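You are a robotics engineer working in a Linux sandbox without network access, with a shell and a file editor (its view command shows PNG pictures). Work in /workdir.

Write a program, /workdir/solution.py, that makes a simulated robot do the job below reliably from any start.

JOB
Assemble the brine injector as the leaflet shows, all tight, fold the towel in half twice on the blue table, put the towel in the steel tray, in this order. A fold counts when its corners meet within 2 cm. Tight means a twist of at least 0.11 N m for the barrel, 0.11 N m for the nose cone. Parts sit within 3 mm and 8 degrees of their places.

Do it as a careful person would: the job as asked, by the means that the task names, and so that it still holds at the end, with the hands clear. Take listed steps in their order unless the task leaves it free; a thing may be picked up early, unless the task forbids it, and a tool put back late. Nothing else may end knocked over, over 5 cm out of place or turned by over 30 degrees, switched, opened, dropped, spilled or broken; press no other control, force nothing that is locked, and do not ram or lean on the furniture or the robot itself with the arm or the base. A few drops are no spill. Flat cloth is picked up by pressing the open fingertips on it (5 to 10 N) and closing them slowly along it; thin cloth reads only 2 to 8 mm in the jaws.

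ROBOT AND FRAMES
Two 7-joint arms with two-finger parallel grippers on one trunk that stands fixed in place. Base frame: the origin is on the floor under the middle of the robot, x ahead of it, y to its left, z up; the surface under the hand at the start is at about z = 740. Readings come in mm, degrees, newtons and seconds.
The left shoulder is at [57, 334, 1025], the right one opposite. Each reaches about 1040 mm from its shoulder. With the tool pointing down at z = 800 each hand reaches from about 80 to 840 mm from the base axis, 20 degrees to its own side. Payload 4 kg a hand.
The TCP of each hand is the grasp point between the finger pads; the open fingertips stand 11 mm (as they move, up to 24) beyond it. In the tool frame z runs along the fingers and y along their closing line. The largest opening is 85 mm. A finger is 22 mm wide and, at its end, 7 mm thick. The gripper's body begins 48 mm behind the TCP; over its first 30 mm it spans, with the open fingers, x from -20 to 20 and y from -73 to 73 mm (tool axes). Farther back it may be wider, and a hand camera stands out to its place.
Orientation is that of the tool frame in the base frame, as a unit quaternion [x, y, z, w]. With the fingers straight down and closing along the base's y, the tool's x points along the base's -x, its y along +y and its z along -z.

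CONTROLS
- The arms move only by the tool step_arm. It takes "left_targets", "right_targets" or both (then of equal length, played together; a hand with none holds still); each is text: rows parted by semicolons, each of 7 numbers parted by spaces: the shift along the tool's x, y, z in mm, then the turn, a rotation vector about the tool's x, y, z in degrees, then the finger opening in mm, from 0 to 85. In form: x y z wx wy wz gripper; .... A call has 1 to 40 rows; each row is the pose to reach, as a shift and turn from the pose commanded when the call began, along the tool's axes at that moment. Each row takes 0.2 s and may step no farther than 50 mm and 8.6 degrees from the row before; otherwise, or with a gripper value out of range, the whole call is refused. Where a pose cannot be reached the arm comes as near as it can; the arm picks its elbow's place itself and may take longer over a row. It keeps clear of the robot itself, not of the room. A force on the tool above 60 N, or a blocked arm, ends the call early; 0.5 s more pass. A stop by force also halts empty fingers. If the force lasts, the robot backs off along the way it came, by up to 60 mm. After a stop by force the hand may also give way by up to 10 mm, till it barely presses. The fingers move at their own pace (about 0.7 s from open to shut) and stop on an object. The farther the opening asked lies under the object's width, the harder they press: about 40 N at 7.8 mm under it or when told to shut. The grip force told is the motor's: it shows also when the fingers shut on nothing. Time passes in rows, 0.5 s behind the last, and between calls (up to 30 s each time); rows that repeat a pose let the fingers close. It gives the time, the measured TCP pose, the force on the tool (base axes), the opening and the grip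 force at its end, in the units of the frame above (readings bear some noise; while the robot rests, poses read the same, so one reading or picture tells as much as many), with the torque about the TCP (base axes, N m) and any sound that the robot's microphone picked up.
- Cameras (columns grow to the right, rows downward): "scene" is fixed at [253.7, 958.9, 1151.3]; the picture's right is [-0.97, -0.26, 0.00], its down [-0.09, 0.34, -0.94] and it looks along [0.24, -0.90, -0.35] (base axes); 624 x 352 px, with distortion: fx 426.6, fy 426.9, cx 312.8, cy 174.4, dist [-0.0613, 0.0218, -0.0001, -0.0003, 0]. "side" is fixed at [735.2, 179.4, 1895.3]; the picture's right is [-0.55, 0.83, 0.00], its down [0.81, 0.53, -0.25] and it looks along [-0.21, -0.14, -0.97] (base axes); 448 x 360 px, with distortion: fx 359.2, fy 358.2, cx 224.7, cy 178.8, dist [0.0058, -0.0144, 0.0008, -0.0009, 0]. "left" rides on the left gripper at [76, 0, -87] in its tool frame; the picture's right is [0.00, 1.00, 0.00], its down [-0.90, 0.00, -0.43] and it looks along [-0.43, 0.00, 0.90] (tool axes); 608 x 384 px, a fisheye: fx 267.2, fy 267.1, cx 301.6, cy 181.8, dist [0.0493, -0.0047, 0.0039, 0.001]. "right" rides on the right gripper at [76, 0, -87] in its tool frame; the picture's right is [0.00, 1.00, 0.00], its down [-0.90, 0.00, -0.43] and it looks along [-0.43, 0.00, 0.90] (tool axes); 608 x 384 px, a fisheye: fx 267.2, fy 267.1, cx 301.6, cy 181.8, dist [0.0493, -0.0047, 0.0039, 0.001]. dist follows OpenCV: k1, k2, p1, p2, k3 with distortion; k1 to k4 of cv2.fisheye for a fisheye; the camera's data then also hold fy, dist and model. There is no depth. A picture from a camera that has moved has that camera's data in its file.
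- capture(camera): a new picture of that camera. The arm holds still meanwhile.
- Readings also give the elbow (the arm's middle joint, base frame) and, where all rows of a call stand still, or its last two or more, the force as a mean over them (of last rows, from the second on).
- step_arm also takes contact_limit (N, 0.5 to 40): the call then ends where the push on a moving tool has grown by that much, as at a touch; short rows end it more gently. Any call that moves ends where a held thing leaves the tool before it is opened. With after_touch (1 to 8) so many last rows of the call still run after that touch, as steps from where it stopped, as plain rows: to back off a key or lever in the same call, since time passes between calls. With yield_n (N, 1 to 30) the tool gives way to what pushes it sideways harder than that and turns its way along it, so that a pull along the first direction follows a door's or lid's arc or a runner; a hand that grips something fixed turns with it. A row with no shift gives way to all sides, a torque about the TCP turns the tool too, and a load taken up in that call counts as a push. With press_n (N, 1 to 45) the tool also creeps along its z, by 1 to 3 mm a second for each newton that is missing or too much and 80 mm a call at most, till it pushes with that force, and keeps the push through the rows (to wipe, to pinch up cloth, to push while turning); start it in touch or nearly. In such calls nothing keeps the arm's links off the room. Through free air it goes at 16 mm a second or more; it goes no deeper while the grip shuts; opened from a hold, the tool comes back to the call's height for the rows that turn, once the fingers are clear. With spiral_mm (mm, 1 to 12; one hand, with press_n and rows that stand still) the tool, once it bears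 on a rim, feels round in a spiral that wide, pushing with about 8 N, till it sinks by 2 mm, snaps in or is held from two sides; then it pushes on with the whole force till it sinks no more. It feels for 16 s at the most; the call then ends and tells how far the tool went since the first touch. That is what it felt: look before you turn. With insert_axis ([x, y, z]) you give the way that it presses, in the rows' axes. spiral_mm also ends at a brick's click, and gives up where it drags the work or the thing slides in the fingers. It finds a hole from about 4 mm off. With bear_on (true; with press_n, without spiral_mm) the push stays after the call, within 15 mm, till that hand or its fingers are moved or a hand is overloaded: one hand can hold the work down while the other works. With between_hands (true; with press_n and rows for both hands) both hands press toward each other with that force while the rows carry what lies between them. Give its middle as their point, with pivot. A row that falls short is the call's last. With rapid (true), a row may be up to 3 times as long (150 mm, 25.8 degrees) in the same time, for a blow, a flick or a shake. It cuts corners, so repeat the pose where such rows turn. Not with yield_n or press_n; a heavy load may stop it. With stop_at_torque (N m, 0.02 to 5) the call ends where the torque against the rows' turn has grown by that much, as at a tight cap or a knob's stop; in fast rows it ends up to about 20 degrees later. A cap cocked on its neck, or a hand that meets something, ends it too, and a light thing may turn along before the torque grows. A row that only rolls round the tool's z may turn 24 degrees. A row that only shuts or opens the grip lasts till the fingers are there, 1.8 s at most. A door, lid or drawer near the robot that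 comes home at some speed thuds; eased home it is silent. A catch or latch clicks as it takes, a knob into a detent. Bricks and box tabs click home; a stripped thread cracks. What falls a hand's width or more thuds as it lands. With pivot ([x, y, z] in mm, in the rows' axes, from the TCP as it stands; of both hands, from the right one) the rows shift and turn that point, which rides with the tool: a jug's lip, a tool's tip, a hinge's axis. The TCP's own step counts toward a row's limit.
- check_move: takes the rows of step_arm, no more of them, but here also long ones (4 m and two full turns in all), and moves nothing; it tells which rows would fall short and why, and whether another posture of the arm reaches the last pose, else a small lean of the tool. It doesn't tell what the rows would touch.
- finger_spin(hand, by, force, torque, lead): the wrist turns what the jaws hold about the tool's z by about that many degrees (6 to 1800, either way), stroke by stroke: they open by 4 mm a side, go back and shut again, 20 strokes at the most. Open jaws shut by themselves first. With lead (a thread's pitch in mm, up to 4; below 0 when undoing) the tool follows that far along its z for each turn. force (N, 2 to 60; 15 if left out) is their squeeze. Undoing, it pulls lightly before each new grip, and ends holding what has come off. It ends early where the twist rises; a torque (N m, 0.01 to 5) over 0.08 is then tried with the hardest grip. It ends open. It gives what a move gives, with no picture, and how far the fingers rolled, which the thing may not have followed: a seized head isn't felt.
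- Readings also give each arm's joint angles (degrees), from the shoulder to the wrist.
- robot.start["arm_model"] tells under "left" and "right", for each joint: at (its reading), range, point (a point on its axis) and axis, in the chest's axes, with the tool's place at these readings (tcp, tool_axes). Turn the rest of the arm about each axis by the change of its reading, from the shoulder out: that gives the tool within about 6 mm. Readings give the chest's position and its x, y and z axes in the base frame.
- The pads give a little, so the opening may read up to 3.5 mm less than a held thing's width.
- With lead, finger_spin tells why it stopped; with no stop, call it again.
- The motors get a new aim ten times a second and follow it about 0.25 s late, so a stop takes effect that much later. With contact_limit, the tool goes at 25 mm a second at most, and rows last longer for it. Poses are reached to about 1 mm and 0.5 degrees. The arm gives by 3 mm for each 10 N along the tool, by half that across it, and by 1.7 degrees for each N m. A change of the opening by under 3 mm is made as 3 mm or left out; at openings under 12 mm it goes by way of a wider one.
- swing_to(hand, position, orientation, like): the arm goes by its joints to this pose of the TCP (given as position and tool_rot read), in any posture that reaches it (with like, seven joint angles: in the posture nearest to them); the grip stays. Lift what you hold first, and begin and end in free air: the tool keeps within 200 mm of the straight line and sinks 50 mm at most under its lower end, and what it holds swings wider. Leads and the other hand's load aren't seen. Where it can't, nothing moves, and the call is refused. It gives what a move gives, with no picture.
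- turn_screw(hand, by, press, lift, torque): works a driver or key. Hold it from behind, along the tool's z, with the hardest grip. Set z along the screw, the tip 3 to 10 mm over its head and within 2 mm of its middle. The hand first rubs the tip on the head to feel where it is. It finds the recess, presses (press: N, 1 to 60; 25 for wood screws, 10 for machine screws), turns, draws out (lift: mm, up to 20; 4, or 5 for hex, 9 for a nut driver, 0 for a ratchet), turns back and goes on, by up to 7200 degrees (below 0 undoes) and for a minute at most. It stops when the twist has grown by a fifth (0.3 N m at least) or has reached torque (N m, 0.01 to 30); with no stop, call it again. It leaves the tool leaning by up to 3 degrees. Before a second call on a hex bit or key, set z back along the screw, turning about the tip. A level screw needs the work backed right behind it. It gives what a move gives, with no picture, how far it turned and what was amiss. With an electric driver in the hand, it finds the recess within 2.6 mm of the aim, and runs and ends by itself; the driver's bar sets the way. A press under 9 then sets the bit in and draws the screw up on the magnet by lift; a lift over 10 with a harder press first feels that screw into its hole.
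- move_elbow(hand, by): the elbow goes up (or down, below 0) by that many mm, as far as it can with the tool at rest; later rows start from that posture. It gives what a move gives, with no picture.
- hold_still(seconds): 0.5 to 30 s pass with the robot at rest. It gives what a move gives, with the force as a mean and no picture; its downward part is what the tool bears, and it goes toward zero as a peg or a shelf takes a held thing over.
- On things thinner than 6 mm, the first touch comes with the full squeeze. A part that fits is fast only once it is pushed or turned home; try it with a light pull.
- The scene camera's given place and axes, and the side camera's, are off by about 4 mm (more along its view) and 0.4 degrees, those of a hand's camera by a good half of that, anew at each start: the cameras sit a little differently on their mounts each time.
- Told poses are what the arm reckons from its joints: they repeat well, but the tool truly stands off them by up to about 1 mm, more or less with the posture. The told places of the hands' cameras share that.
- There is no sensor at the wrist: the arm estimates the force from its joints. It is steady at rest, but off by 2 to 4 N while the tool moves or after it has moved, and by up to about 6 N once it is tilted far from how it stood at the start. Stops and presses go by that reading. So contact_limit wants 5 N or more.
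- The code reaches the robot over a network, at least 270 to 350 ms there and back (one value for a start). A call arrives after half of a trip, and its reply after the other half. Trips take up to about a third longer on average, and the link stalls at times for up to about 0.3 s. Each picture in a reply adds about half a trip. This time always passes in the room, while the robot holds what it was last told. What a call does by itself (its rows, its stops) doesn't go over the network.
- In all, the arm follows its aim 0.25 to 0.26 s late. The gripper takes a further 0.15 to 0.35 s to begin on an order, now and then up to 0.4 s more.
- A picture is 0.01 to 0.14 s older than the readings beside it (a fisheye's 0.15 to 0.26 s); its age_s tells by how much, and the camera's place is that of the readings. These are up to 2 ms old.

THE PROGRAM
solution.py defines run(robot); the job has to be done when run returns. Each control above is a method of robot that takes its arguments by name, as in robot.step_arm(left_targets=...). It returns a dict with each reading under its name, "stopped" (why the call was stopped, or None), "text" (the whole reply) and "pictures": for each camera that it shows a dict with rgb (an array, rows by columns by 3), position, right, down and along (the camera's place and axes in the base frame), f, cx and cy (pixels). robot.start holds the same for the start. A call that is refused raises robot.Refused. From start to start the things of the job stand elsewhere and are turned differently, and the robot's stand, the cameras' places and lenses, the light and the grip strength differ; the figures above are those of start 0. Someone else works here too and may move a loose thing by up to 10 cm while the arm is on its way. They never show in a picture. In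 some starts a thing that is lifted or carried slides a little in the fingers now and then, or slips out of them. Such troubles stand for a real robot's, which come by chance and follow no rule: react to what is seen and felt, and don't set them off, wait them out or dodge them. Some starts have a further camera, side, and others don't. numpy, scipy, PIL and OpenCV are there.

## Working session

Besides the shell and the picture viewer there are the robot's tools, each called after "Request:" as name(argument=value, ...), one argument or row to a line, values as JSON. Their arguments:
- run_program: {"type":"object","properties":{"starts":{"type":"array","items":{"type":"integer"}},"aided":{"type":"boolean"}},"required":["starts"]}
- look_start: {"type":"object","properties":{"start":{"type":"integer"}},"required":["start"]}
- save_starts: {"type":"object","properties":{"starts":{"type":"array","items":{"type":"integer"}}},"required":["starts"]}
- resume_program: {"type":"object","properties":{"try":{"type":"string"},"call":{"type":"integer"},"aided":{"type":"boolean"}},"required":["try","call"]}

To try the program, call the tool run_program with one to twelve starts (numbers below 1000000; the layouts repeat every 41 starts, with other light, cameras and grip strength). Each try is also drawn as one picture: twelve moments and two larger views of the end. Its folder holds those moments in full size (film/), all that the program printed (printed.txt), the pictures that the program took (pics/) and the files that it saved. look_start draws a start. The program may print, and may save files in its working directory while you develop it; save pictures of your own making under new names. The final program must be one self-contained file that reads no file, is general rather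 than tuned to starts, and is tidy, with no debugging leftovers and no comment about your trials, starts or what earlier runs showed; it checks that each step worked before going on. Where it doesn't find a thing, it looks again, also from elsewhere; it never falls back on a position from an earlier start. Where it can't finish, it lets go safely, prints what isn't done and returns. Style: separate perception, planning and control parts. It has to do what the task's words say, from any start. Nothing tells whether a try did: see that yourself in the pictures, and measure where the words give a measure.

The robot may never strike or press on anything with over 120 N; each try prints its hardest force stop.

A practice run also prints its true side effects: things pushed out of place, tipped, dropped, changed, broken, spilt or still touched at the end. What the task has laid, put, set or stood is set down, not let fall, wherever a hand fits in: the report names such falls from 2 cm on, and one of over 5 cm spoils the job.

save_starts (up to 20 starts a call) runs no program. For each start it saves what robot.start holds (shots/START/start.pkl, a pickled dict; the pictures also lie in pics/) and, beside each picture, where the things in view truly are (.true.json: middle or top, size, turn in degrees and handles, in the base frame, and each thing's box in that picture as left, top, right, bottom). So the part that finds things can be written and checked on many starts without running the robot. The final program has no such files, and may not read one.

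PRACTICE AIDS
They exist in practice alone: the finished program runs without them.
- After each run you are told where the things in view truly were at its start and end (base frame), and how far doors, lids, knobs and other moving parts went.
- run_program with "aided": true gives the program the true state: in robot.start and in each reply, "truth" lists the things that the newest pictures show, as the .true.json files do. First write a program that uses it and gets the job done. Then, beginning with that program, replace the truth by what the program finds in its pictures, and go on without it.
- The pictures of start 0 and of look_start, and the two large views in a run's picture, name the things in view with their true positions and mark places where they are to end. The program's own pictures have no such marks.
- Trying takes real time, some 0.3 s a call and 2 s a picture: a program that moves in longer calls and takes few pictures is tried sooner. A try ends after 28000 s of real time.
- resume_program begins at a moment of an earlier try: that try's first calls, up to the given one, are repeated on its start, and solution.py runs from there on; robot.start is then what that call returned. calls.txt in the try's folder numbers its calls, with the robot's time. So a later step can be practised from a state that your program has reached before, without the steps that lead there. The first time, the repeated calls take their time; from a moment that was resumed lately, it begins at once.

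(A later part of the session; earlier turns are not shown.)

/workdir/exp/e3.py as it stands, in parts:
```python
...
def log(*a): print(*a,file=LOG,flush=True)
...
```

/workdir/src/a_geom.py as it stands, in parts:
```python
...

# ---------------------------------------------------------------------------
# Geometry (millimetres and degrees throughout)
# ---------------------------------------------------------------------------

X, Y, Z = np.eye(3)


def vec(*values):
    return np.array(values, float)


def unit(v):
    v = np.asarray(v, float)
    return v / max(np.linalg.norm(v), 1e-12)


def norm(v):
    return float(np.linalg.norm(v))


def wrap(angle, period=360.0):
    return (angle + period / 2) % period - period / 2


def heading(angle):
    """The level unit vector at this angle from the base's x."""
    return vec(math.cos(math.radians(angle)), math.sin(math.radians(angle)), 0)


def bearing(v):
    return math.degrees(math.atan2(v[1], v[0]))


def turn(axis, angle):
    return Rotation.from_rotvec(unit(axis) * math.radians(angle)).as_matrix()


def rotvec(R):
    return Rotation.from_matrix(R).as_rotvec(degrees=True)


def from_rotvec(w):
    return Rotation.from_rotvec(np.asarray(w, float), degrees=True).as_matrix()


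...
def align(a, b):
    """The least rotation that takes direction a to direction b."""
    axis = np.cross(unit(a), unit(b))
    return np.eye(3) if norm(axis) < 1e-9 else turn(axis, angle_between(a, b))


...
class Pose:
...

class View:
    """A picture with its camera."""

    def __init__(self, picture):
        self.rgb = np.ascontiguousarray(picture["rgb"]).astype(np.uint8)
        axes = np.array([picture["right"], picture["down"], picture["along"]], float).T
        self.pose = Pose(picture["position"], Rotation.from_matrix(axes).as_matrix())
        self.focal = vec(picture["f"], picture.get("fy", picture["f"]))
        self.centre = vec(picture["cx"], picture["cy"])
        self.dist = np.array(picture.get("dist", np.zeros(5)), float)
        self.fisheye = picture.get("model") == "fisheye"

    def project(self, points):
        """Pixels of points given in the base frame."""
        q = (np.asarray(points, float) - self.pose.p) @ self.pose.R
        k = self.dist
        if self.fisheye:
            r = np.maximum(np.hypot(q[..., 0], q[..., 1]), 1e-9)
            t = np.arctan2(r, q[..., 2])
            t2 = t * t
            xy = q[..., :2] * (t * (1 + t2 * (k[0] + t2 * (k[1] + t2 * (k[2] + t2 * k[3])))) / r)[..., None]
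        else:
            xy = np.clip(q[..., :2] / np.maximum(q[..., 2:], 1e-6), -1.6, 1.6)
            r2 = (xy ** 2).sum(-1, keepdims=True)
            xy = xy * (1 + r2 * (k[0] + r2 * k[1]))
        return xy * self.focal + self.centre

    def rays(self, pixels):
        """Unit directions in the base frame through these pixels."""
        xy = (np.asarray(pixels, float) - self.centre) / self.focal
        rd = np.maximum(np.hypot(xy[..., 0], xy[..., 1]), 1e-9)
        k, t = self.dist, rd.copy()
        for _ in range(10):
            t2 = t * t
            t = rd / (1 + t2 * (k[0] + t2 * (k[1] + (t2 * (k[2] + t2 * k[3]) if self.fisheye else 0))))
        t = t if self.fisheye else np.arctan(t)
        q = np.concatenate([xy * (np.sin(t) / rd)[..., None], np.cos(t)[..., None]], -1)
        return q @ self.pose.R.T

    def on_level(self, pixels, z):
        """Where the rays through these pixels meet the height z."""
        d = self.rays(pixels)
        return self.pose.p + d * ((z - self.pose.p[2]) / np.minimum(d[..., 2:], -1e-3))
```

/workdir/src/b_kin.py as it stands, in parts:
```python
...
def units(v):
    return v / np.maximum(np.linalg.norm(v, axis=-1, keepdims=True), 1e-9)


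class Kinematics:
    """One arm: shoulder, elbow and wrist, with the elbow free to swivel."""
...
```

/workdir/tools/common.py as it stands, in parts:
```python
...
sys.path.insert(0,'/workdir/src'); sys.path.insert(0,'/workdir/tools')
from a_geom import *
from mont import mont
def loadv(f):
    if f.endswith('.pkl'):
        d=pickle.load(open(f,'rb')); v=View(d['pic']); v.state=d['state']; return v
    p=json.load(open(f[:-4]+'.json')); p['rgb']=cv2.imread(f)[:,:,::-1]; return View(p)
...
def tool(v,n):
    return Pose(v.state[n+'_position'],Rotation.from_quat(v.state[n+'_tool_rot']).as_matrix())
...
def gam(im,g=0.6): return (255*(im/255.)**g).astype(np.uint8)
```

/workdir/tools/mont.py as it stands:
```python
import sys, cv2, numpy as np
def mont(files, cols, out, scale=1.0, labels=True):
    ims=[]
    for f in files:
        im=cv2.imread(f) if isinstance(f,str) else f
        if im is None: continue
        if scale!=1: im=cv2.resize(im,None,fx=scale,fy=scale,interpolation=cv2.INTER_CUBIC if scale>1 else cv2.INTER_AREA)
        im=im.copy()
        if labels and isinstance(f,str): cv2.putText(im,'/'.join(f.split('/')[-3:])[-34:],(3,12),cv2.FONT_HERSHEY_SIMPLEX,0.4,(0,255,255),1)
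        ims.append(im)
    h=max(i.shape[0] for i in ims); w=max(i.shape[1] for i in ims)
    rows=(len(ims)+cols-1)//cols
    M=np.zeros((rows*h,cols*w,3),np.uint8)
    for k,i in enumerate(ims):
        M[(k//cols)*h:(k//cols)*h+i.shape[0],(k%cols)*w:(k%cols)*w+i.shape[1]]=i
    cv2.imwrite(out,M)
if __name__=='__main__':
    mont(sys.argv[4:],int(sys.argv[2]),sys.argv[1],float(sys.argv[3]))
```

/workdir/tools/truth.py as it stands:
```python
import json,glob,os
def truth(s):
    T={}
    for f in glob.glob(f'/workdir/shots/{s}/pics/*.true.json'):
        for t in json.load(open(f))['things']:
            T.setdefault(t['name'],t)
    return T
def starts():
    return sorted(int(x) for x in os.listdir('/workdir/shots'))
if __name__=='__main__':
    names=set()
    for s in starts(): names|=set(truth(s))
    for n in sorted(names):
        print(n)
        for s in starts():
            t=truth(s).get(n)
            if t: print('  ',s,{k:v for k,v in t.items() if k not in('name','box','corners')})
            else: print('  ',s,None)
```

View /workdir/tmp/a.png

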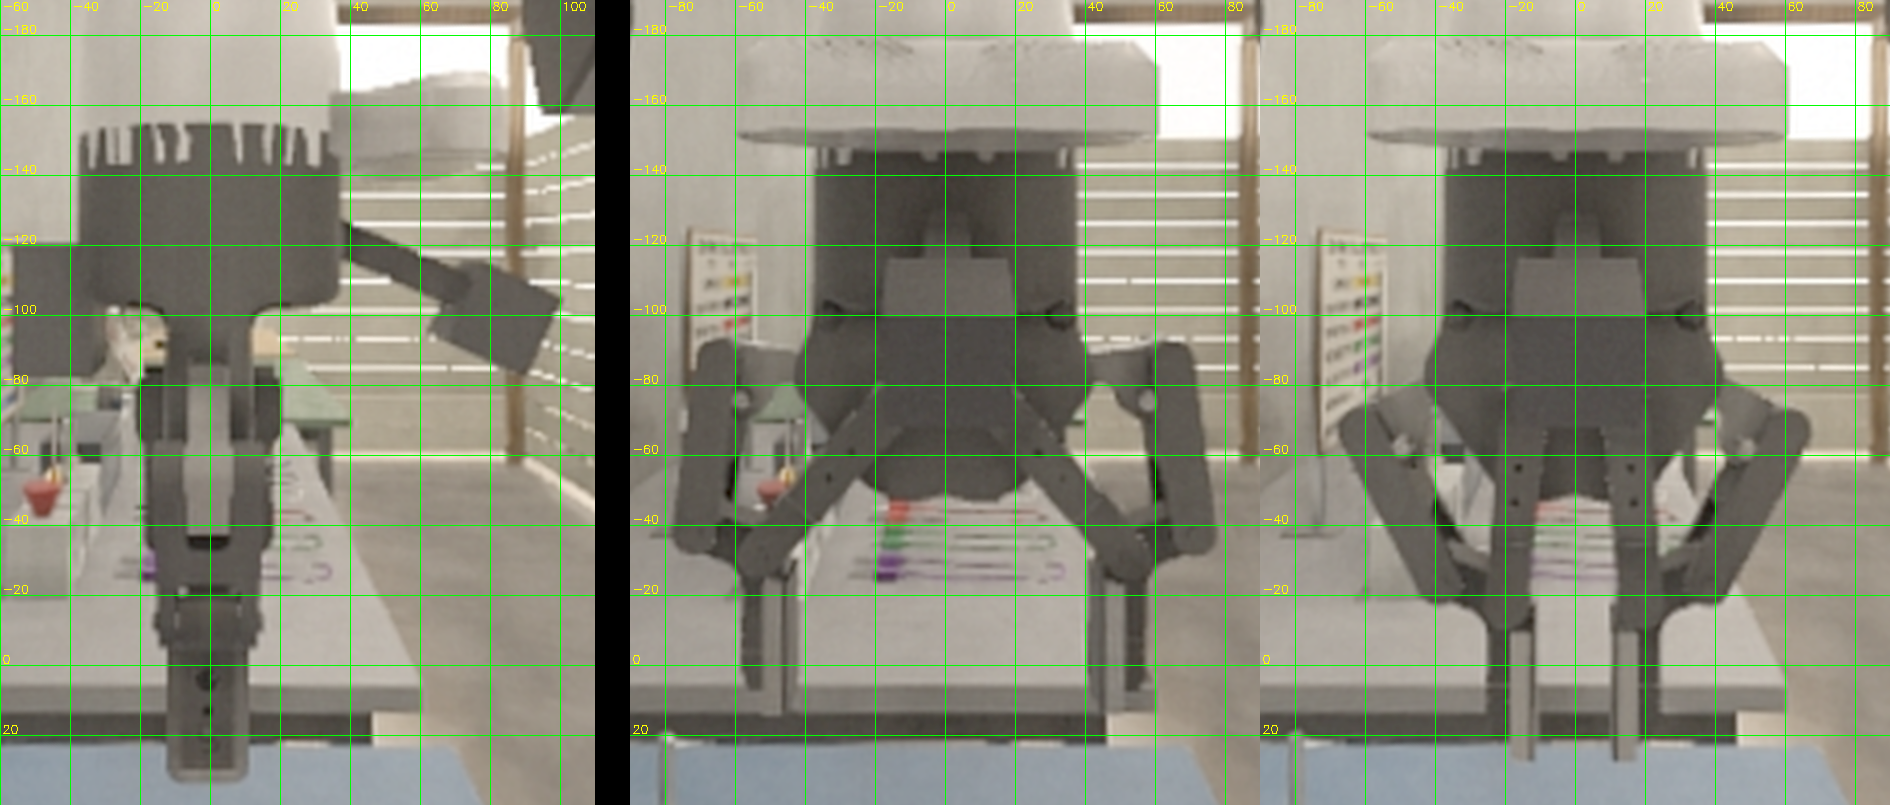

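View /workdir/tmp/b.png

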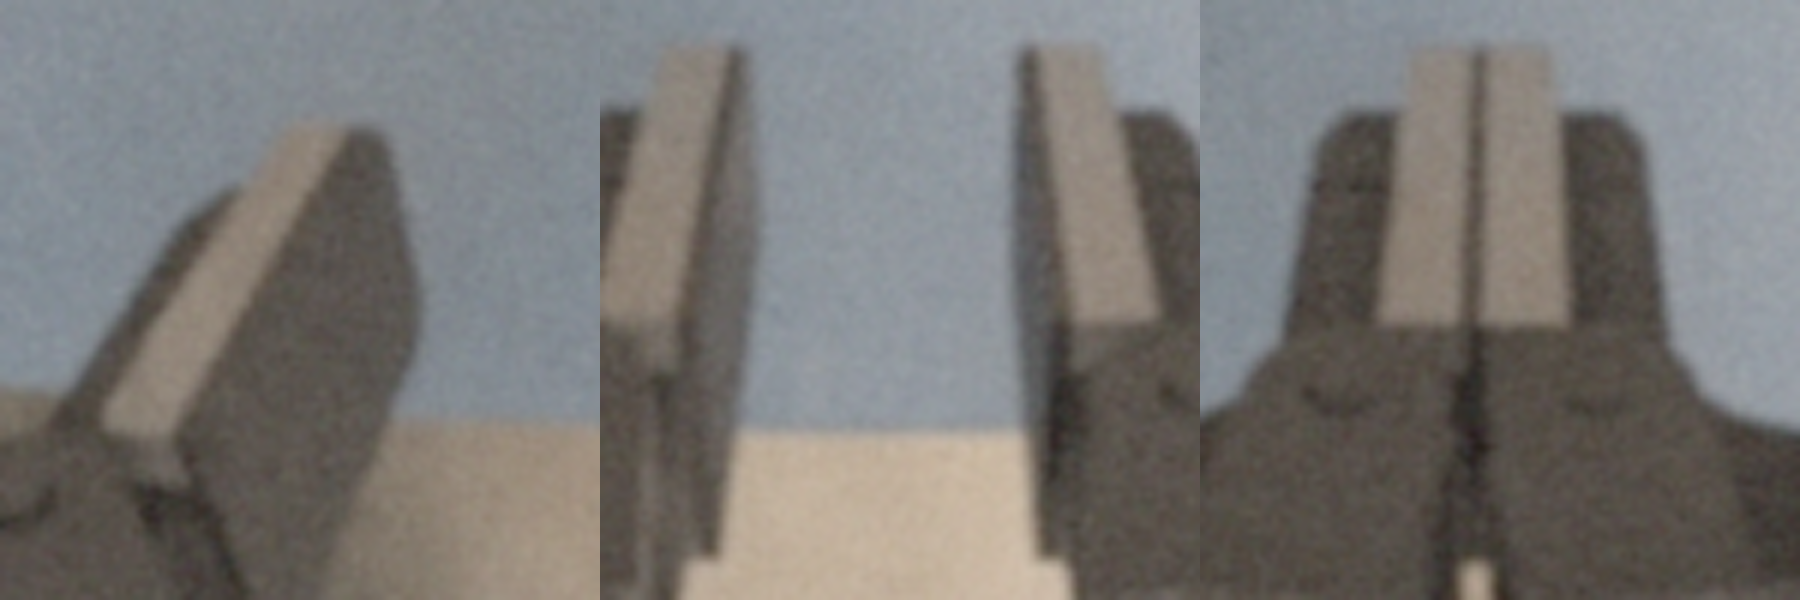

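```bash
cd /workdir
cat > src/c_shapes.py <<'EOF'

class Box:
    def __init__(self, low, high):
        self.low, self.high = np.minimum(low, high).astype(float), np.maximum(low, high).astype(float)
        self.vertices = np.array([[x, y, z] for x in (low[0], high[0]) for y in (low[1], high[1])
                                  for z in (low[2], high[2])], float)

    def distance(self, points):
        q = np.abs(points - (self.low + self.high) / 2) - (self.high - self.low) / 2
        return np.linalg.norm(np.maximum(q, 0), axis=-1) + np.minimum(q.max(-1), 0)


class Lathe:
    """A convex solid of revolution about z, given by (radius, height) rings."""

    def __init__(self, *rings, at=(0.0, 0.0)):
        self.rings, self.at = np.array(rings, float), vec(*at, 0)
        circle = np.array([heading(a) for a in np.arange(0, 360, 7.5)])
        self.vertices = np.concatenate([self.at + r * circle + z * Z for r, z in rings])

    def distance(self, points):
        r, z = self.rings.T
        radial = np.hypot(*(points[..., :2] - self.at[:2]).T).T - np.interp(points[..., 2], z, r)
        axial = np.maximum(z[0] - points[..., 2], points[..., 2] - z[-1])
        return np.hypot(np.maximum(radial, 0), np.maximum(axial, 0)) + np.minimum(np.maximum(radial, axial), 0)


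class Shape:
    """A union of convex pieces."""

    def __init__(self, *pieces):
        self.pieces = pieces
        self.vertices = np.concatenate([piece.vertices for piece in pieces])
        low, high = self.vertices.min(0), self.vertices.max(0)
        self.middle, self.height = (low + high) / 2, high[2]
        self.extent = np.linalg.norm(self.vertices - self.middle, axis=1).max()

    def distance(self, points):
        return np.min([piece.distance(points) for piece in self.pieces], axis=0)


class Body:
    """A shape at a pose. With play (three mm, three degrees, in the axes of frame) a fit may correct the pose."""

    def __init__(self, shape, pose, play=(0,) * 6, frame=None, colour=None):
        self.shape, self.pose, self.colour = shape, pose, colour
        self.play = np.array(play, float)
        self.frame = frame or Pose(pose @ shape.middle)

    @property
    def middle(self):
        return self.pose @ self.shape.middle

    @property
    def axis(self):
        return self.pose.R[:, 2]

    def distance(self, points):
        return self.shape.distance(self.pose.inverse() @ points)

EOF
cat > src/e_fit.py <<'EOF'

def hull_sides(flat):
    """Indices of a flat point set's convex hull, and each side's outward normal and offset."""
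    order = cv2.convexHull(flat.astype(np.float32), returnPoints=False)[:, 0]
    sides = np.roll(flat[order], -1, axis=0) - flat[order]
    normals = units(sides[:, ::-1] * [1, -1])
    return order, normals, (normals * flat[order]).sum(1)


def outline(shape, pose, eye, hiding=(), spacing=1.3):
    """Points on a shape's silhouette as seen from the eye, and the direction out of the shape at each."""
    towards = pose @ shape.middle - eye
    depth = norm(towards)
    frame = align(Z, towards)

    def flatten(points):
        q = (points - eye) @ frame
        return depth * q[:, :2] / np.maximum(q[:, 2:], 5.0)

    corners = [pose @ piece.vertices for piece in shape.pieces]
    hulls = [hull_sides(flatten(c)) for c in corners]
    points, outwards = [], []
    for i, (vertices, (order, normals, _)) in enumerate(zip(corners, hulls)):
        ring = vertices[np.append(order, order[0])]
        run = np.append(0, np.cumsum(np.linalg.norm(np.diff(flatten(ring), axis=0), axis=1)))
        stops = np.arange(spacing / 2, run[-1], spacing)
        found = np.stack([np.interp(stops, run, ring[:, k]) for k in range(3)], 1)
        out = normals[np.searchsorted(run, stops) - 1]
        probe = flatten(found) + 0.8 * out
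        keep = np.ones(len(found), bool)
        for j, (_, other, offsets) in enumerate(hulls):
            if j != i:
                keep &= (probe @ other.T - offsets).max(1) > 0
        points.append(found[keep])
        outwards.append(out[keep] @ frame[:, :2].T)
    points, outwards = np.concatenate(points), np.concatenate(outwards)
    seen = ~hidden(points + outwards, eye, hiding) & ~hidden(points - outwards, eye, hiding)
    return points[seen], outwards[seen]


def hidden(points, eye, bodies):
    """Which points lie behind one of these bodies."""
    result = np.zeros(len(points), bool)
    ranges = np.linalg.norm(points - eye, axis=1)
    rays = (points - eye) / ranges[:, None]
    for body in bodies:
        inverse = body.pose.inverse()
        start, local = inverse @ eye, rays @ body.pose.R
        for piece in body.shape.pieces:
            middle = piece.vertices.mean(0)
            size = np.linalg.norm(piece.vertices - middle, axis=1).max()
            along = local @ (middle - start)
            near = ~result & (norm(middle - start) ** 2 - along ** 2 < size ** 2) & (along - size < ranges)
            if near.any():
                steps = along[near, None] + np.linspace(-size, size, int(min(size, 40)) + 4)
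                inside = piece.distance(start + local[near, None] * steps[..., None]) < 0.3
                result[near] = (inside & (steps < ranges[near, None] - 2.5)).any(1)
    return result


def sample(image, pixels):
    pixels = pixels.astype(np.float32)
    return cv2.remap(image, pixels[..., 0], pixels[..., 1], cv2.INTER_LINEAR, borderMode=cv2.BORDER_REPLICATE)


class Sighting:
    """A body in a view. The body may ride on a carrier; the view's pose may be corrected through a mount."""

    STEP = 0.5

    def __init__(self, view, body, carrier=None, mount=None, hiding=(), spacing=1.3, weight=1.0):
        self.view, self.body, self.mount = view, body, mount
        self.carrier = carrier or Pose(np.zeros(3))
        self.hiding, self.spacing, self.weight = hiding, spacing, weight
        self.support = 0.0

    @property
    def camera(self):
        return self.view.pose @ self.mount.pose if self.mount else self.view.pose

    def project(self, points):
        return self.view.project((self.view.pose @ self.camera.inverse()) @ points)

    def measure(self, reach):
        """Look for the edge within reach (pixels) of each point of the predicted outline."""
        pose = self.carrier @ self.body.pose
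        points, outwards = outline(self.body.shape, pose, self.camera.p, self.hiding, self.spacing)
        pixels = self.project(points)
        seen = self.view.shows(pixels)
        points, outwards, pixels = points[seen], outwards[seen], pixels[seen]
        self.local, self.pixels = pose.inverse() @ points, pixels
        if not len(points):
            self.normals, self.edges, self.trust = pixels, pixels, np.zeros(0)
            return
        along = units(self.project(points + 0.1 * units(np.cross(outwards, points - self.camera.p))) - pixels)
        normals = along[:, ::-1] * [1, -1]
        normals *= np.sign(((self.project(points + 0.1 * outwards) - pixels) * normals).sum(1))[:, None]
        offsets = np.arange(-reach - 2, reach + 2.01, self.STEP)
        line = pixels[:, None] + normals[:, None] * offsets[:, None]
        profile = sum(sample(self.view.shades, line + k * along[:, None]) for k in (-1, 0, 1)) / 3
        strength = np.linalg.norm(profile[:, 4:] - profile[:, :-4], axis=-1)
        score = np.minimum(strength, 30 + 0.2 * strength)[:, 2:-2]
        if self.body.colour:
            belongs = sample(self.view.likeness(self.body.colour), line)
            score = score * (0.1 + np.clip(belongs[:, :-8] - belongs[:, 8:], 0, 1))
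        peaks = (strength[:, 2:-2] >= strength[:, 1:-3]) & (strength[:, 2:-2] >= strength[:, 3:-1])
        score = score * peaks * np.exp(-0.5 * (offsets[4:-4] / reach) ** 2)
        rows, best = np.arange(len(points)), score.argmax(1)
        before, at, after = (strength[rows, best + k] for k in (1, 2, 3))
        shift = np.clip(0.5 * (before - after) / np.minimum(before - 2 * at + after, -1e-3), -1, 1)
        self.normals = normals
        self.edges = pixels + normals * (offsets[4:-4][best] + shift * self.STEP)[:, None]
        self.trust = np.clip((score[rows, best] - 2) / 10, 0, 1)

    def linearise(self):
        """Edge errors in pixels, the points, and how a shift of each changes its error."""
        points = (self.carrier @ self.body.pose) @ self.local
        pixels = self.project(points)
        slope = np.stack([((self.project(points + 0.1 * e) - pixels) * self.normals).sum(1) * 10 for e in (X, Y, Z)], 1)
        return ((pixels - self.edges) * self.normals).sum(1), points, slope


def twist_rows(points, slope, frame):
    slope = slope @ frame.R
    return np.hstack([slope, np.radians(np.cross(frame.inverse() @ points, slope))])


def fit(sightings, reaches=(6, 4, 2.5, 2, 1.5)):
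    """Move the bodies and mounts, within their play, till their outlines lie on the edges in the pictures.

    Each sighting's support becomes the share of its outline that is borne out."""
    free = list({id(b): b for s in sightings for b in (s.body, s.mount) if b is not None and b.play.any()}.values())
    slots = {id(b): slice(6 * i, 6 * i + 6) for i, b in enumerate(free)}
    stiffness = 1 / np.maximum(np.concatenate([b.play for b in free] or [[]]), 1e-4) ** 2
    origins, state = [b.pose for b in free], np.zeros(6 * len(free))
    for reach in reaches:
        for s in sightings:
            s.measure(reach)
        for _ in range(3 if free else 0):
            normal, gradient = np.diag(stiffness), stiffness * state
            for s in sightings:
                errors, points, slope = s.linearise()
                rows = np.zeros((len(errors), len(state)))
                if id(s.body) in slots:
                    rows[:, slots[id(s.body)]] = twist_rows(points, slope, s.carrier @ s.body.frame)
                if id(s.mount) in slots:
                    rows[:, slots[id(s.mount)]] = -twist_rows(points, slope, s.view.pose @ s.mount.frame)
                weights = s.weight * s.trust / (1 + (errors / (0.35 * reach)) ** 2) ** 2
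                normal, gradient = normal + rows.T @ (rows * weights[:, None]), gradient + rows.T @ (weights * errors)
            state = state - np.linalg.solve(normal, gradient)
            for body, origin in zip(free, origins):
                step = state[slots[id(body)]]
                body.pose = body.frame @ Pose(step[:3], from_rotvec(step[3:])) @ body.frame.inverse() @ origin
    for s in sightings:
        errors = s.linearise()[0]
        s.support = float((s.trust * np.exp(-0.5 * errors ** 2)).sum() / max(len(errors), 12))
    return float(np.average([s.support for s in sightings], weights=[len(s.trust) + 1 for s in sightings]))

EOF
python3 - <<'EOF'
import sys; sys.path.insert(0,'tools')
from common import *
import truth
# colour statistics of the parts, table and board over the starts (left start picture)
def med(v,P,r=1):
    u=v.project(P).round().astype(int)
    if not(3<u[0]<604 and 3<u[1]<215): return None
    return np.median(v.rgb[u[1]-r:u[1]+r+1,u[0]-r:u[0]+r+1].reshape(-1,3),0)
for s in range(20):
    v=loadv(f'shots/{s}/pics/000_left.png'); T=truth.truth(s)
    a=v.rgb[20:210,100:500].reshape(-1,3).astype(float); blue=a[(a[:,2]>a[:,0]*1.1)&(a[:,1]>a[:,0])]
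    out=[('tab',np.median(blue,0))]
    out.append(('wood',med(v,vec(*T['drying board']['centre'][:2],750)+vec(20,0,0),5)))
    out.append(('plate',med(v,vec(*T['blue table']['top'][:2],752)+vec(-90,262,0),1)))
    for n,o in (('dose collar',(7,0,7)),('piston',(0,0,9)),('nose cone',(10,0,0)),('needle guard',(0,0,7)),('winged cap',(0,11,7)),('wide nozzle',(0,0,4))):
        out.append((n.split()[-1][:4],med(v,np.array(T[n]['centre'])+o,0)))
    print(s,' '.join('%s %s'%(n,'-' if c is None else '%d,%d,%d'%tuple(c)) for n,c in out))
EOF
```

```text
0 tab 93,107,118 wood 150,121,80 plate 173,165,147 coll 100,75,115 pist 181,150,46 cone - guar 175,99,49 cap 112,42,37 nozz 37,36,35
1 tab 104,115,119 wood 195,147,92 plate 214,190,158 coll 131,98,131 pist 249,195,67 cone 84,120,69 guar 217,119,55 cap 192,79,63 nozz 80,71,61
2 tab 90,105,119 wood 151,123,84 plate 142,81,44 coll 110,75,102 pist 187,156,52 cone 60,92,61 guar 161,89,43 cap 150,68,63 nozz 24,23,24
3 tab 108,131,148 wood 177,152,107 plate 198,197,181 coll 127,101,148 pist - cone 80,128,86 guar - cap 121,47,42 nozz 71,74,73
4 tab 106,128,148 wood 183,154,111 plate 119,120,115 coll 92,63,109 pist 219,188,66 cone 81,126,86 guar - cap 154,73,67 nozz -
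5 tab 131,152,172 wood 214,181,135 plate 247,242,226 coll 169,128,176 pist 255,224,92 cone 94,148,100 guar 232,142,72 cap 131,45,40 nozz 81,82,84
6 tab 122,144,166 wood 188,158,117 plate - coll 119,108,154 pist - cone - guar 214,131,74 cap 166,79,72 nozz -
7 tab 80,101,119 wood - plate 155,158,148 coll 84,61,109 pist 166,146,48 cone 57,91,65 guar 143,83,45 cap 118,47,44 nozz -
8 tab 140,156,168 wood 207,166,111 plate 234,220,196 coll 129,86,112 pist 254,213,64 cone 98,147,93 guar 247,146,75 cap 216,105,91 nozz -
9 tab 88,107,123 wood - plate - coll 61,35,78 pist - cone - guar 157,89,46 cap 71,20,19 nozz 48,48,48
10 tab 101,122,146 wood 165,139,102 plate 183,180,173 coll - pist 204,175,65 cone 98,136,106 guar - cap 167,73,69 nozz 40,46,55
11 tab 92,100,108 wood 149,112,70 plate 175,159,137 coll - pist 161,124,47 cone 65,91,59 guar 159,81,35 cap 98,34,27 nozz 56,55,53
12 tab 108,125,135 wood 189,154,106 plate 202,189,164 coll - pist - cone 84,124,80 guar 197,107,48 cap 187,77,63 nozz 66,64,59
13 tab 80,98,116 wood 132,110,80 plate 168,166,156 coll 91,67,108 pist 160,136,36 cone - guar 161,92,45 cap 128,62,58 nozz 39,40,42
14 tab 111,126,137 wood 190,155,108 plate 162,152,134 coll 95,58,102 pist 218,178,63 cone 70,106,68 guar 140,71,36 cap 167,69,57 nozz 69,63,54
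15 tab 101,120,140 wood 168,141,102 plate 191,187,178 coll 108,100,137 pist 209,179,64 cone 66,107,70 guar 173,109,67 cap 130,45,40 nozz 48,47,44
16 tab 127,150,176 wood 203,174,137 plate 218,213,205 coll 119,76,147 pist - cone 92,146,103 guar 241,153,89 cap 205,102,97 nozz 119,121,127
17 tab 97,111,128 wood 153,122,84 plate 180,170,156 coll 116,75,133 pist 204,167,56 cone 63,99,65 guar 171,91,48 cap 153,69,60 nozz 57,53,50
18 tab 110,131,148 wood 172,144,100 plate 170,159,129 coll 139,114,152 pist 203,172,50 cone 71,113,75 guar 212,121,55 cap 169,78,72 nozz 46,47,46
19 tab 118,141,163 wood 201,171,126 plate 226,222,210 coll 134,97,151 pist 230,199,71 cone 76,119,82 guar - cap 156,73,68 nozz 67,67,67
```

```bash
cd /workdir; python3 - <<'EOF'
s=open('src/a_geom.py').read()
i=s.index('class View:')
open('src/a_geom.py','w').write(s[:i].rstrip()+'\n\n')
view=s[i:]
view=view.replace('''    def __init__(self, picture):
''','''    def __init__(self, picture, table_colour=None):
''').replace('''        self.fisheye = picture.get("model") == "fisheye"
''','''        self.fisheye = picture.get("model") == "fisheye"
        self.table_colour = self._table_colour(table_colour)
        self.colours = self.rgb.astype(np.float32) * np.float32(TABLE_BLUE / self.table_colour)
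        smooth = cv2.GaussianBlur(self.colours, (0, 0), 0.8)
        self.light = smooth.mean(2)
        self.tint = np.log((smooth[..., ::2] + 0.02) / (smooth[..., 1:2] + 0.02))
        self.shades = cv2.GaussianBlur(self.colours, (0, 0), 0.5) @ np.float32(
            [[45, 150, 60], [45, -150, 60], [45, 0, -120]])
        self._likeness = {}

    def _table_colour(self, known):
        """The table's colour in this picture; it sets the white balance and the brightness."""
        pixels = cv2.blur(self.rgb, (5, 5))[::4, ::4].reshape(-1, 3) + 1.0
        pixels = pixels[pixels[:, 1] > 50]
        tints = np.log(pixels[:, ::2] / pixels[:, 1:2])
        if known is not None:
            near = np.linalg.norm(tints - np.log(known[::2] / known[1]), axis=1) < 0.09
            return known * np.median(pixels[near, 1]) / known[1] if near.sum() > 600 else known
        blueness = tints[:, 1] - tints[:, 0]
        mode = np.median(tints[blueness > np.percentile(blueness, 80)], axis=0)
        for _ in range(5):
            near = np.linalg.norm(tints - mode, axis=1) < 0.1
            mode = tints[near].mean(0)
        return np.median(pixels[near], axis=0)

    def likeness(self, colour):
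        """For each pixel, how much it looks like this colour (0 to 1)."""
        if colour not in self._likeness:
            self._likeness[colour] = np.float32(COLOURS[colour](self.tint[..., 0], self.tint[..., 1], self.light))
        return self._likeness[colour]

    def shows(self, pixels):
        """Which of these pixels lie in the picture."""
        inside = ((pixels > 3) & (pixels < np.array(self.rgb.shape[1::-1]) - 4)).all(-1)
        return inside & (np.linalg.norm(pixels - self.centre, axis=-1) < 0.47 * self.rgb.shape[1] + 999 * (not self.fisheye))
''')
head='''
# ---------------------------------------------------------------------------
# Perception: pictures and colours
# ---------------------------------------------------------------------------

TABLE_BLUE = vec(0.55, 0.665, 0.82)


def over(value, level, width):
    """A soft step from 0 to 1 around the level."""
    return np.clip(0.5 + (value - level) / (2 * width), 0, 1)


def under(value, level, width):
    return 1 - over(value, level, width)


def hue_within(u, v, low, high, strength):
    """Tints whose direction in the plane of u and v lies between two angles, and that are at least so strong."""
    off = np.abs(wrap(np.degrees(np.arctan2(v, u)) - (low + high) / 2))
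    return under(off, (high - low) / 2, 6) * over(np.hypot(u, v), strength, 0.3 * strength)


# u = log(red / green), v = log(blue / green), light = 1 for white.
COLOURS = {
    "blue": lambda u, v, light: hue_within(u, v, 105, 160, 0.15) * over(light, 0.22, 0.06),
    "wood": lambda u, v, light: hue_within(u, v, -80, -40, 0.18) * under(np.hypot(u, v), 0.62, 0.1),
    "white": lambda u, v, light: under(np.hypot(u, v), 0.16, 0.06) * over(light, 0.55, 0.15),
    "purple": lambda u, v, light: hue_within(u, v, 35, 100, 0.27) * over(light, 0.13, 0.05),
    "red": lambda u, v, light: hue_within(u, v, -22, 22, 0.36) * over(light, 0.13, 0.05),
    "orange": lambda u, v, light: hue_within(u, v, -57, -26, 0.52) * over(light, 0.2, 0.06),
    "yellow": lambda u, v, light: hue_within(u, v, -100, -72, 0.62) * over(light, 0.25, 0.08),
    "brass": lambda u, v, light: hue_within(u, v, -88, -55, 0.6) * over(light, 0.12, 0.05),
    "green": lambda u, v, light: hue_within(u, v, -175, -115, 0.22) * over(light, 0.13, 0.05),
    "black": lambda u, v, light: under(light, 0.42, 0.14) * under(np.hypot(u, v), 0.3, 0.12),
    "steel": lambda u, v, light: under(hue_within(u, v, 105, 160, 0.17), 0.5, 0.6) * under(np.hypot(u, v), 0.4, 0.15),
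}


'''
open('src/d_view.py','w').write(head+view)
c=open('tools/common.py').read().replace('from a_geom import *','''for _f in sorted(glob.glob('/workdir/src/*.py')): exec(compile(open(_f).read(),_f,'exec'))''')
c+='''
def overlay(s,scale=4,pad=14,size=None):
    pts=s.project((s.carrier@s.body.pose)@s.local)
    if len(pts)==0: return np.zeros((50,50,3),np.uint8)
    lo=np.maximum(pts.min(0)-pad,0).astype(int); hi=(pts.max(0)+pad).astype(int)
    crop=gam(s.view.rgb,0.75)[lo[1]:hi[1],lo[0]:hi[0],::-1]
    if size: scale=size/max(crop.shape[:2])
    im=cv2.resize(crop,None,fx=scale,fy=scale,interpolation=cv2.INTER_CUBIC)
    for p,e,t in zip(pts,s.edges,s.trust):
        q=((p-lo+0.5)*scale-0.5).round().astype(int); cv2.circle(im,tuple(map(int,q)),1,(0,0,255),-1)
        if t>0.3: q=((e-lo+0.5)*scale-0.5).round().astype(int); cv2.circle(im,tuple(map(int,q)),1,(0,255,0),-1)
    return im
'''
open('tools/common.py','w').write(c)
EOF
cat > tmp/ba.py <<'EOF'
import sys,time; sys.path.insert(0,'tools')
from common import *
tc=loadv('shots/11/pics/000_left.png').table_colour
def lv(f):
    d=pickle.load(open(f,'rb')); v=View(d['pic'],tc); v.state=d['state']; return v
V=[lv(f) for f in sorted(glob.glob('runs/004*/v*stand.pkl'))]
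def stand(d):
    P=[Box((d[0],-d[2],0),(d[1],d[2],d[3]))]
    for sx in(-1,1):
        for sy in(-1,1): P.append(Box((sx*d[4],sy*d[6],d[3]),(sx*d[5],sy*d[7],d[8])))
    return Shape(*P)
d=vec(-68,42,55,12,8.5,15.5,22,42,82)
B=Body(stand(d),Pose(vec(624,117,740)),(5,5,0.7,0,0,3),colour='white')
M=Body(None,Pose(np.zeros(3)),(2,2,2,.25,.25,.25),frame=Pose(np.zeros(3)))
def tip(w): return 11+math.sqrt(57.15**2-(37.1-(85-w)/2)**2)-43.5
hid=Shape(Box((-20,40,-80),(20,78,11)),Box((-20,-40,-80),(20,-78,11)),Box((-20,-45,-100),(20,45,-45)))
S=[Sighting(v,B,mount=M,hiding=[Body(hid,tool(v,'left'))],spacing=2) for v in V]
t=time.time();print(fit(S,(8,6,4,2.5,2,1.5)),time.time()-t)
print(B.pose.p,rotvec(B.pose.R),M.pose.p,rotvec(M.pose.R),[round(s.support,2) for s in S])
mont([overlay(s,size=600) for s in S[:1]+S[2:4]+S[6:9]],3,'tmp/a.png')
EOF
python3 tmp/ba.py
```

```text
0.740533464091119 0.20635700225830078
[627.69 119.67 738.9 ] [-0.    0.    0.35] [ 1.38  2.81 -1.86] [ 0.05  0.3  -0.22] [0.77, 0.69, 0.73, 0.84, 0.8, 0.78, 0.7, 0.58, 0.71, 0.79, 0.82]
```

View /workdir/tmp/a.png

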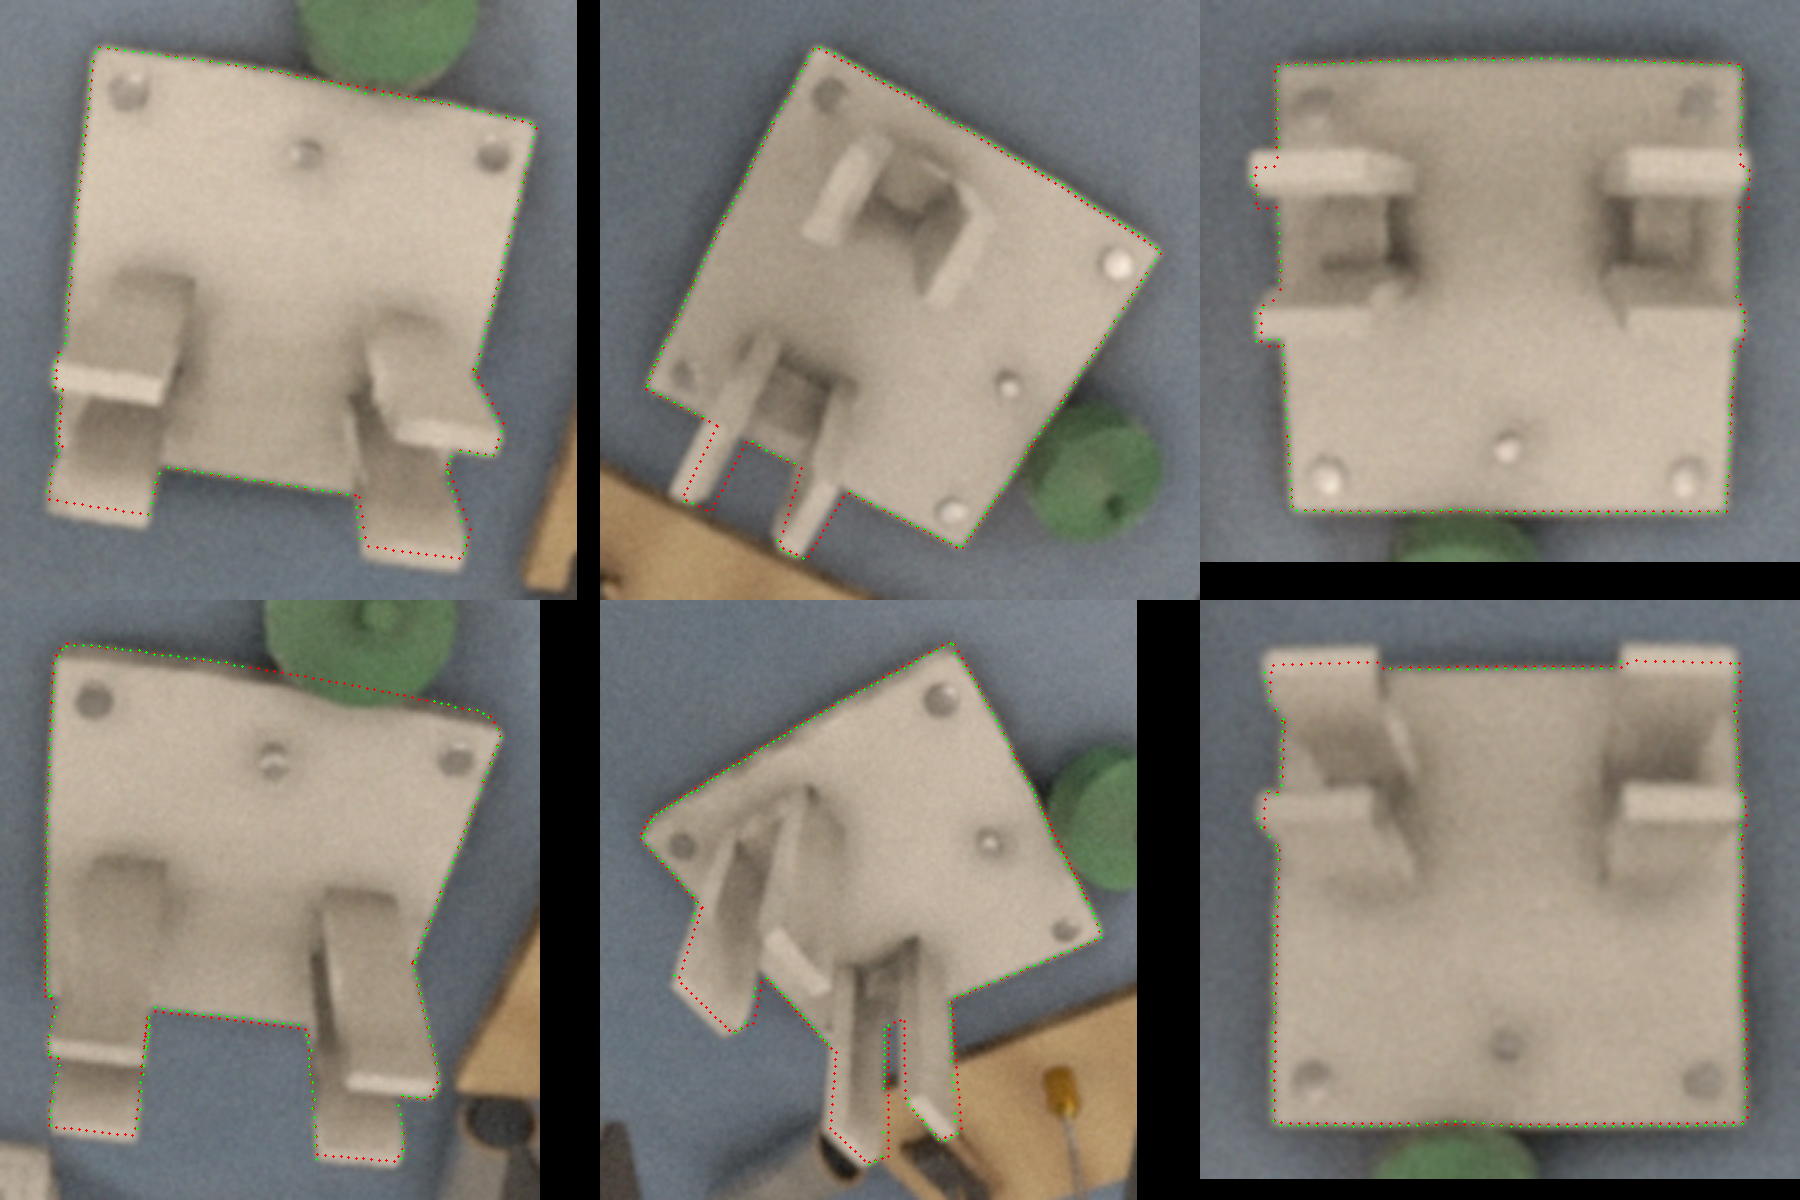

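```bash
cd /workdir; cat >> tools/common.py <<'EOF'
def tune(build,d,free,iters=5,reach=(4,3,2,1.5,1.5),verbose=True):
    """build(d) -> sets shapes and returns sightings. Gauss-Newton on dims by re-measured outline offsets."""
    d=np.array(d,float)
    def cost(dd,r):
        S=build(dd); fit(S,(r,r))
        num=den=0
        for s in S:
            e=s.linearise()[0]; num+=(s.trust*np.exp(-0.5*(e/(0.45*r))**2)).sum(); den+=len(e)
        return -num/den
    for r in reach[:iters]:
        h=0.17*r
        for i in free:
            e=np.zeros(len(d)); e[i]=h
            a,b,c=cost(d-e,r),cost(d,r),cost(d+e,r)
            cur=a-2*b+c
            st=np.clip(0.5*(a-c)/cur,-1.5,1.5) if cur>1e-5 else (np.sign(a-c) if abs(a-c)>1e-3 else 0)
            d=d+st*e
        if verbose: print(r,d,round(cost(d,r),3),flush=True)
    return d
EOF
cat >> tmp/ba.py <<'EOF'
def build(d):
    B.shape=stand(d); return S
d=tune(build,[-70,40,55,12,8.7,16,22,42,84],range(9))
print(fit(S,(2,1.5)),B.pose.p,rotvec(B.pose.R),M.pose.p,rotvec(M.pose.R))
M0=M.pose
F=[lv(f) for f in sorted(glob.glob('runs/004*/v*fing.pkl'))]
def pads(w,e):
    t=tip(w)+e[0]
    return Shape(*[Box((-e[1],s*(w/2+e[2]),t-37),(e[1],s*(w/2+e[3]),t)) for s in(-1,1)],*[Box((-e[4],s*(w/2+5),t-37),(e[4],s*(w/2+e[5]),t-e[6])) for s in(-1,1)])
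def links(w): return Shape(*[Box((-18,s*(w/2-0),tip(w)-60),(18,s*(w/2+35),tip(w)-33)) for s in(-1,1)])
M2=Body(None,M0)
def build2(e):
    return [Sighting(v,Body(pads(v.state['left_gripper_width'],e),tool(v,'left')),mount=M2,hiding=[Body(links(v.state['left_gripper_width']),tool(v,'left'))],spacing=0.8) for v in F]
e=tune(build2,[0,11,0,7.5,8,14,6],range(7),reach=(3,2,2,1.5,1.5))
S2=build2(e); fit(S2,(2,)); print([v.state['left_gripper_width'] for v in F],[round(s.support,2) for s in S2])
mont([overlay(s,size=900) for s in S2[:1]+S2[2:4]+S2[5:]],2,'tmp/a.png')
EOF
python3 tmp/ba.py
```

```text
0.740533464091119 0.20885515213012695
[627.69 119.67 738.9 ] [-0.    0.    0.35] [ 1.38  2.81 -1.86] [ 0.05  0.3  -0.22] [0.77, 0.69, 0.73, 0.84, 0.8, 0.78, 0.7, 0.58, 0.71, 0.79, 0.82]
4 [-69.93  40.3   55.17  12.04   8.91  16.23  21.89  41.87  83.7 ] -0.932
3 [-69.93  40.26  55.15  12.04   8.84  16.22  21.77  41.88  83.49] -0.905
2 [-69.94  40.2   55.11  11.95   8.66  16.16  21.79  41.92  83.16] -0.847
1.5 [-70.    40.12  55.06  11.79   8.62  16.15  21.83  41.92  82.86] -0.788
1.5 [-70.01  40.08  55.02  11.5    8.59  16.13  21.78  41.92  82.47] -0.79
0.8658640238382276 [629.67 119.86 738.86] [-0.    0.    0.81] [ 1.64  3.32 -1.44] [ 0.21  0.31 -0.64]Traceback (most recent call last):
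  File "/workdir/tmp/ba.py", line 31, in <module>
    M2=Body(None,M0)
  File "/workdir/src/c_shapes.py", line 48, in __init__
    self.frame = frame or Pose(pose @ shape.middle)
                                      ^^^^^^^^^^^^
AttributeError: 'NoneType' object has no attribute 'middle'
```

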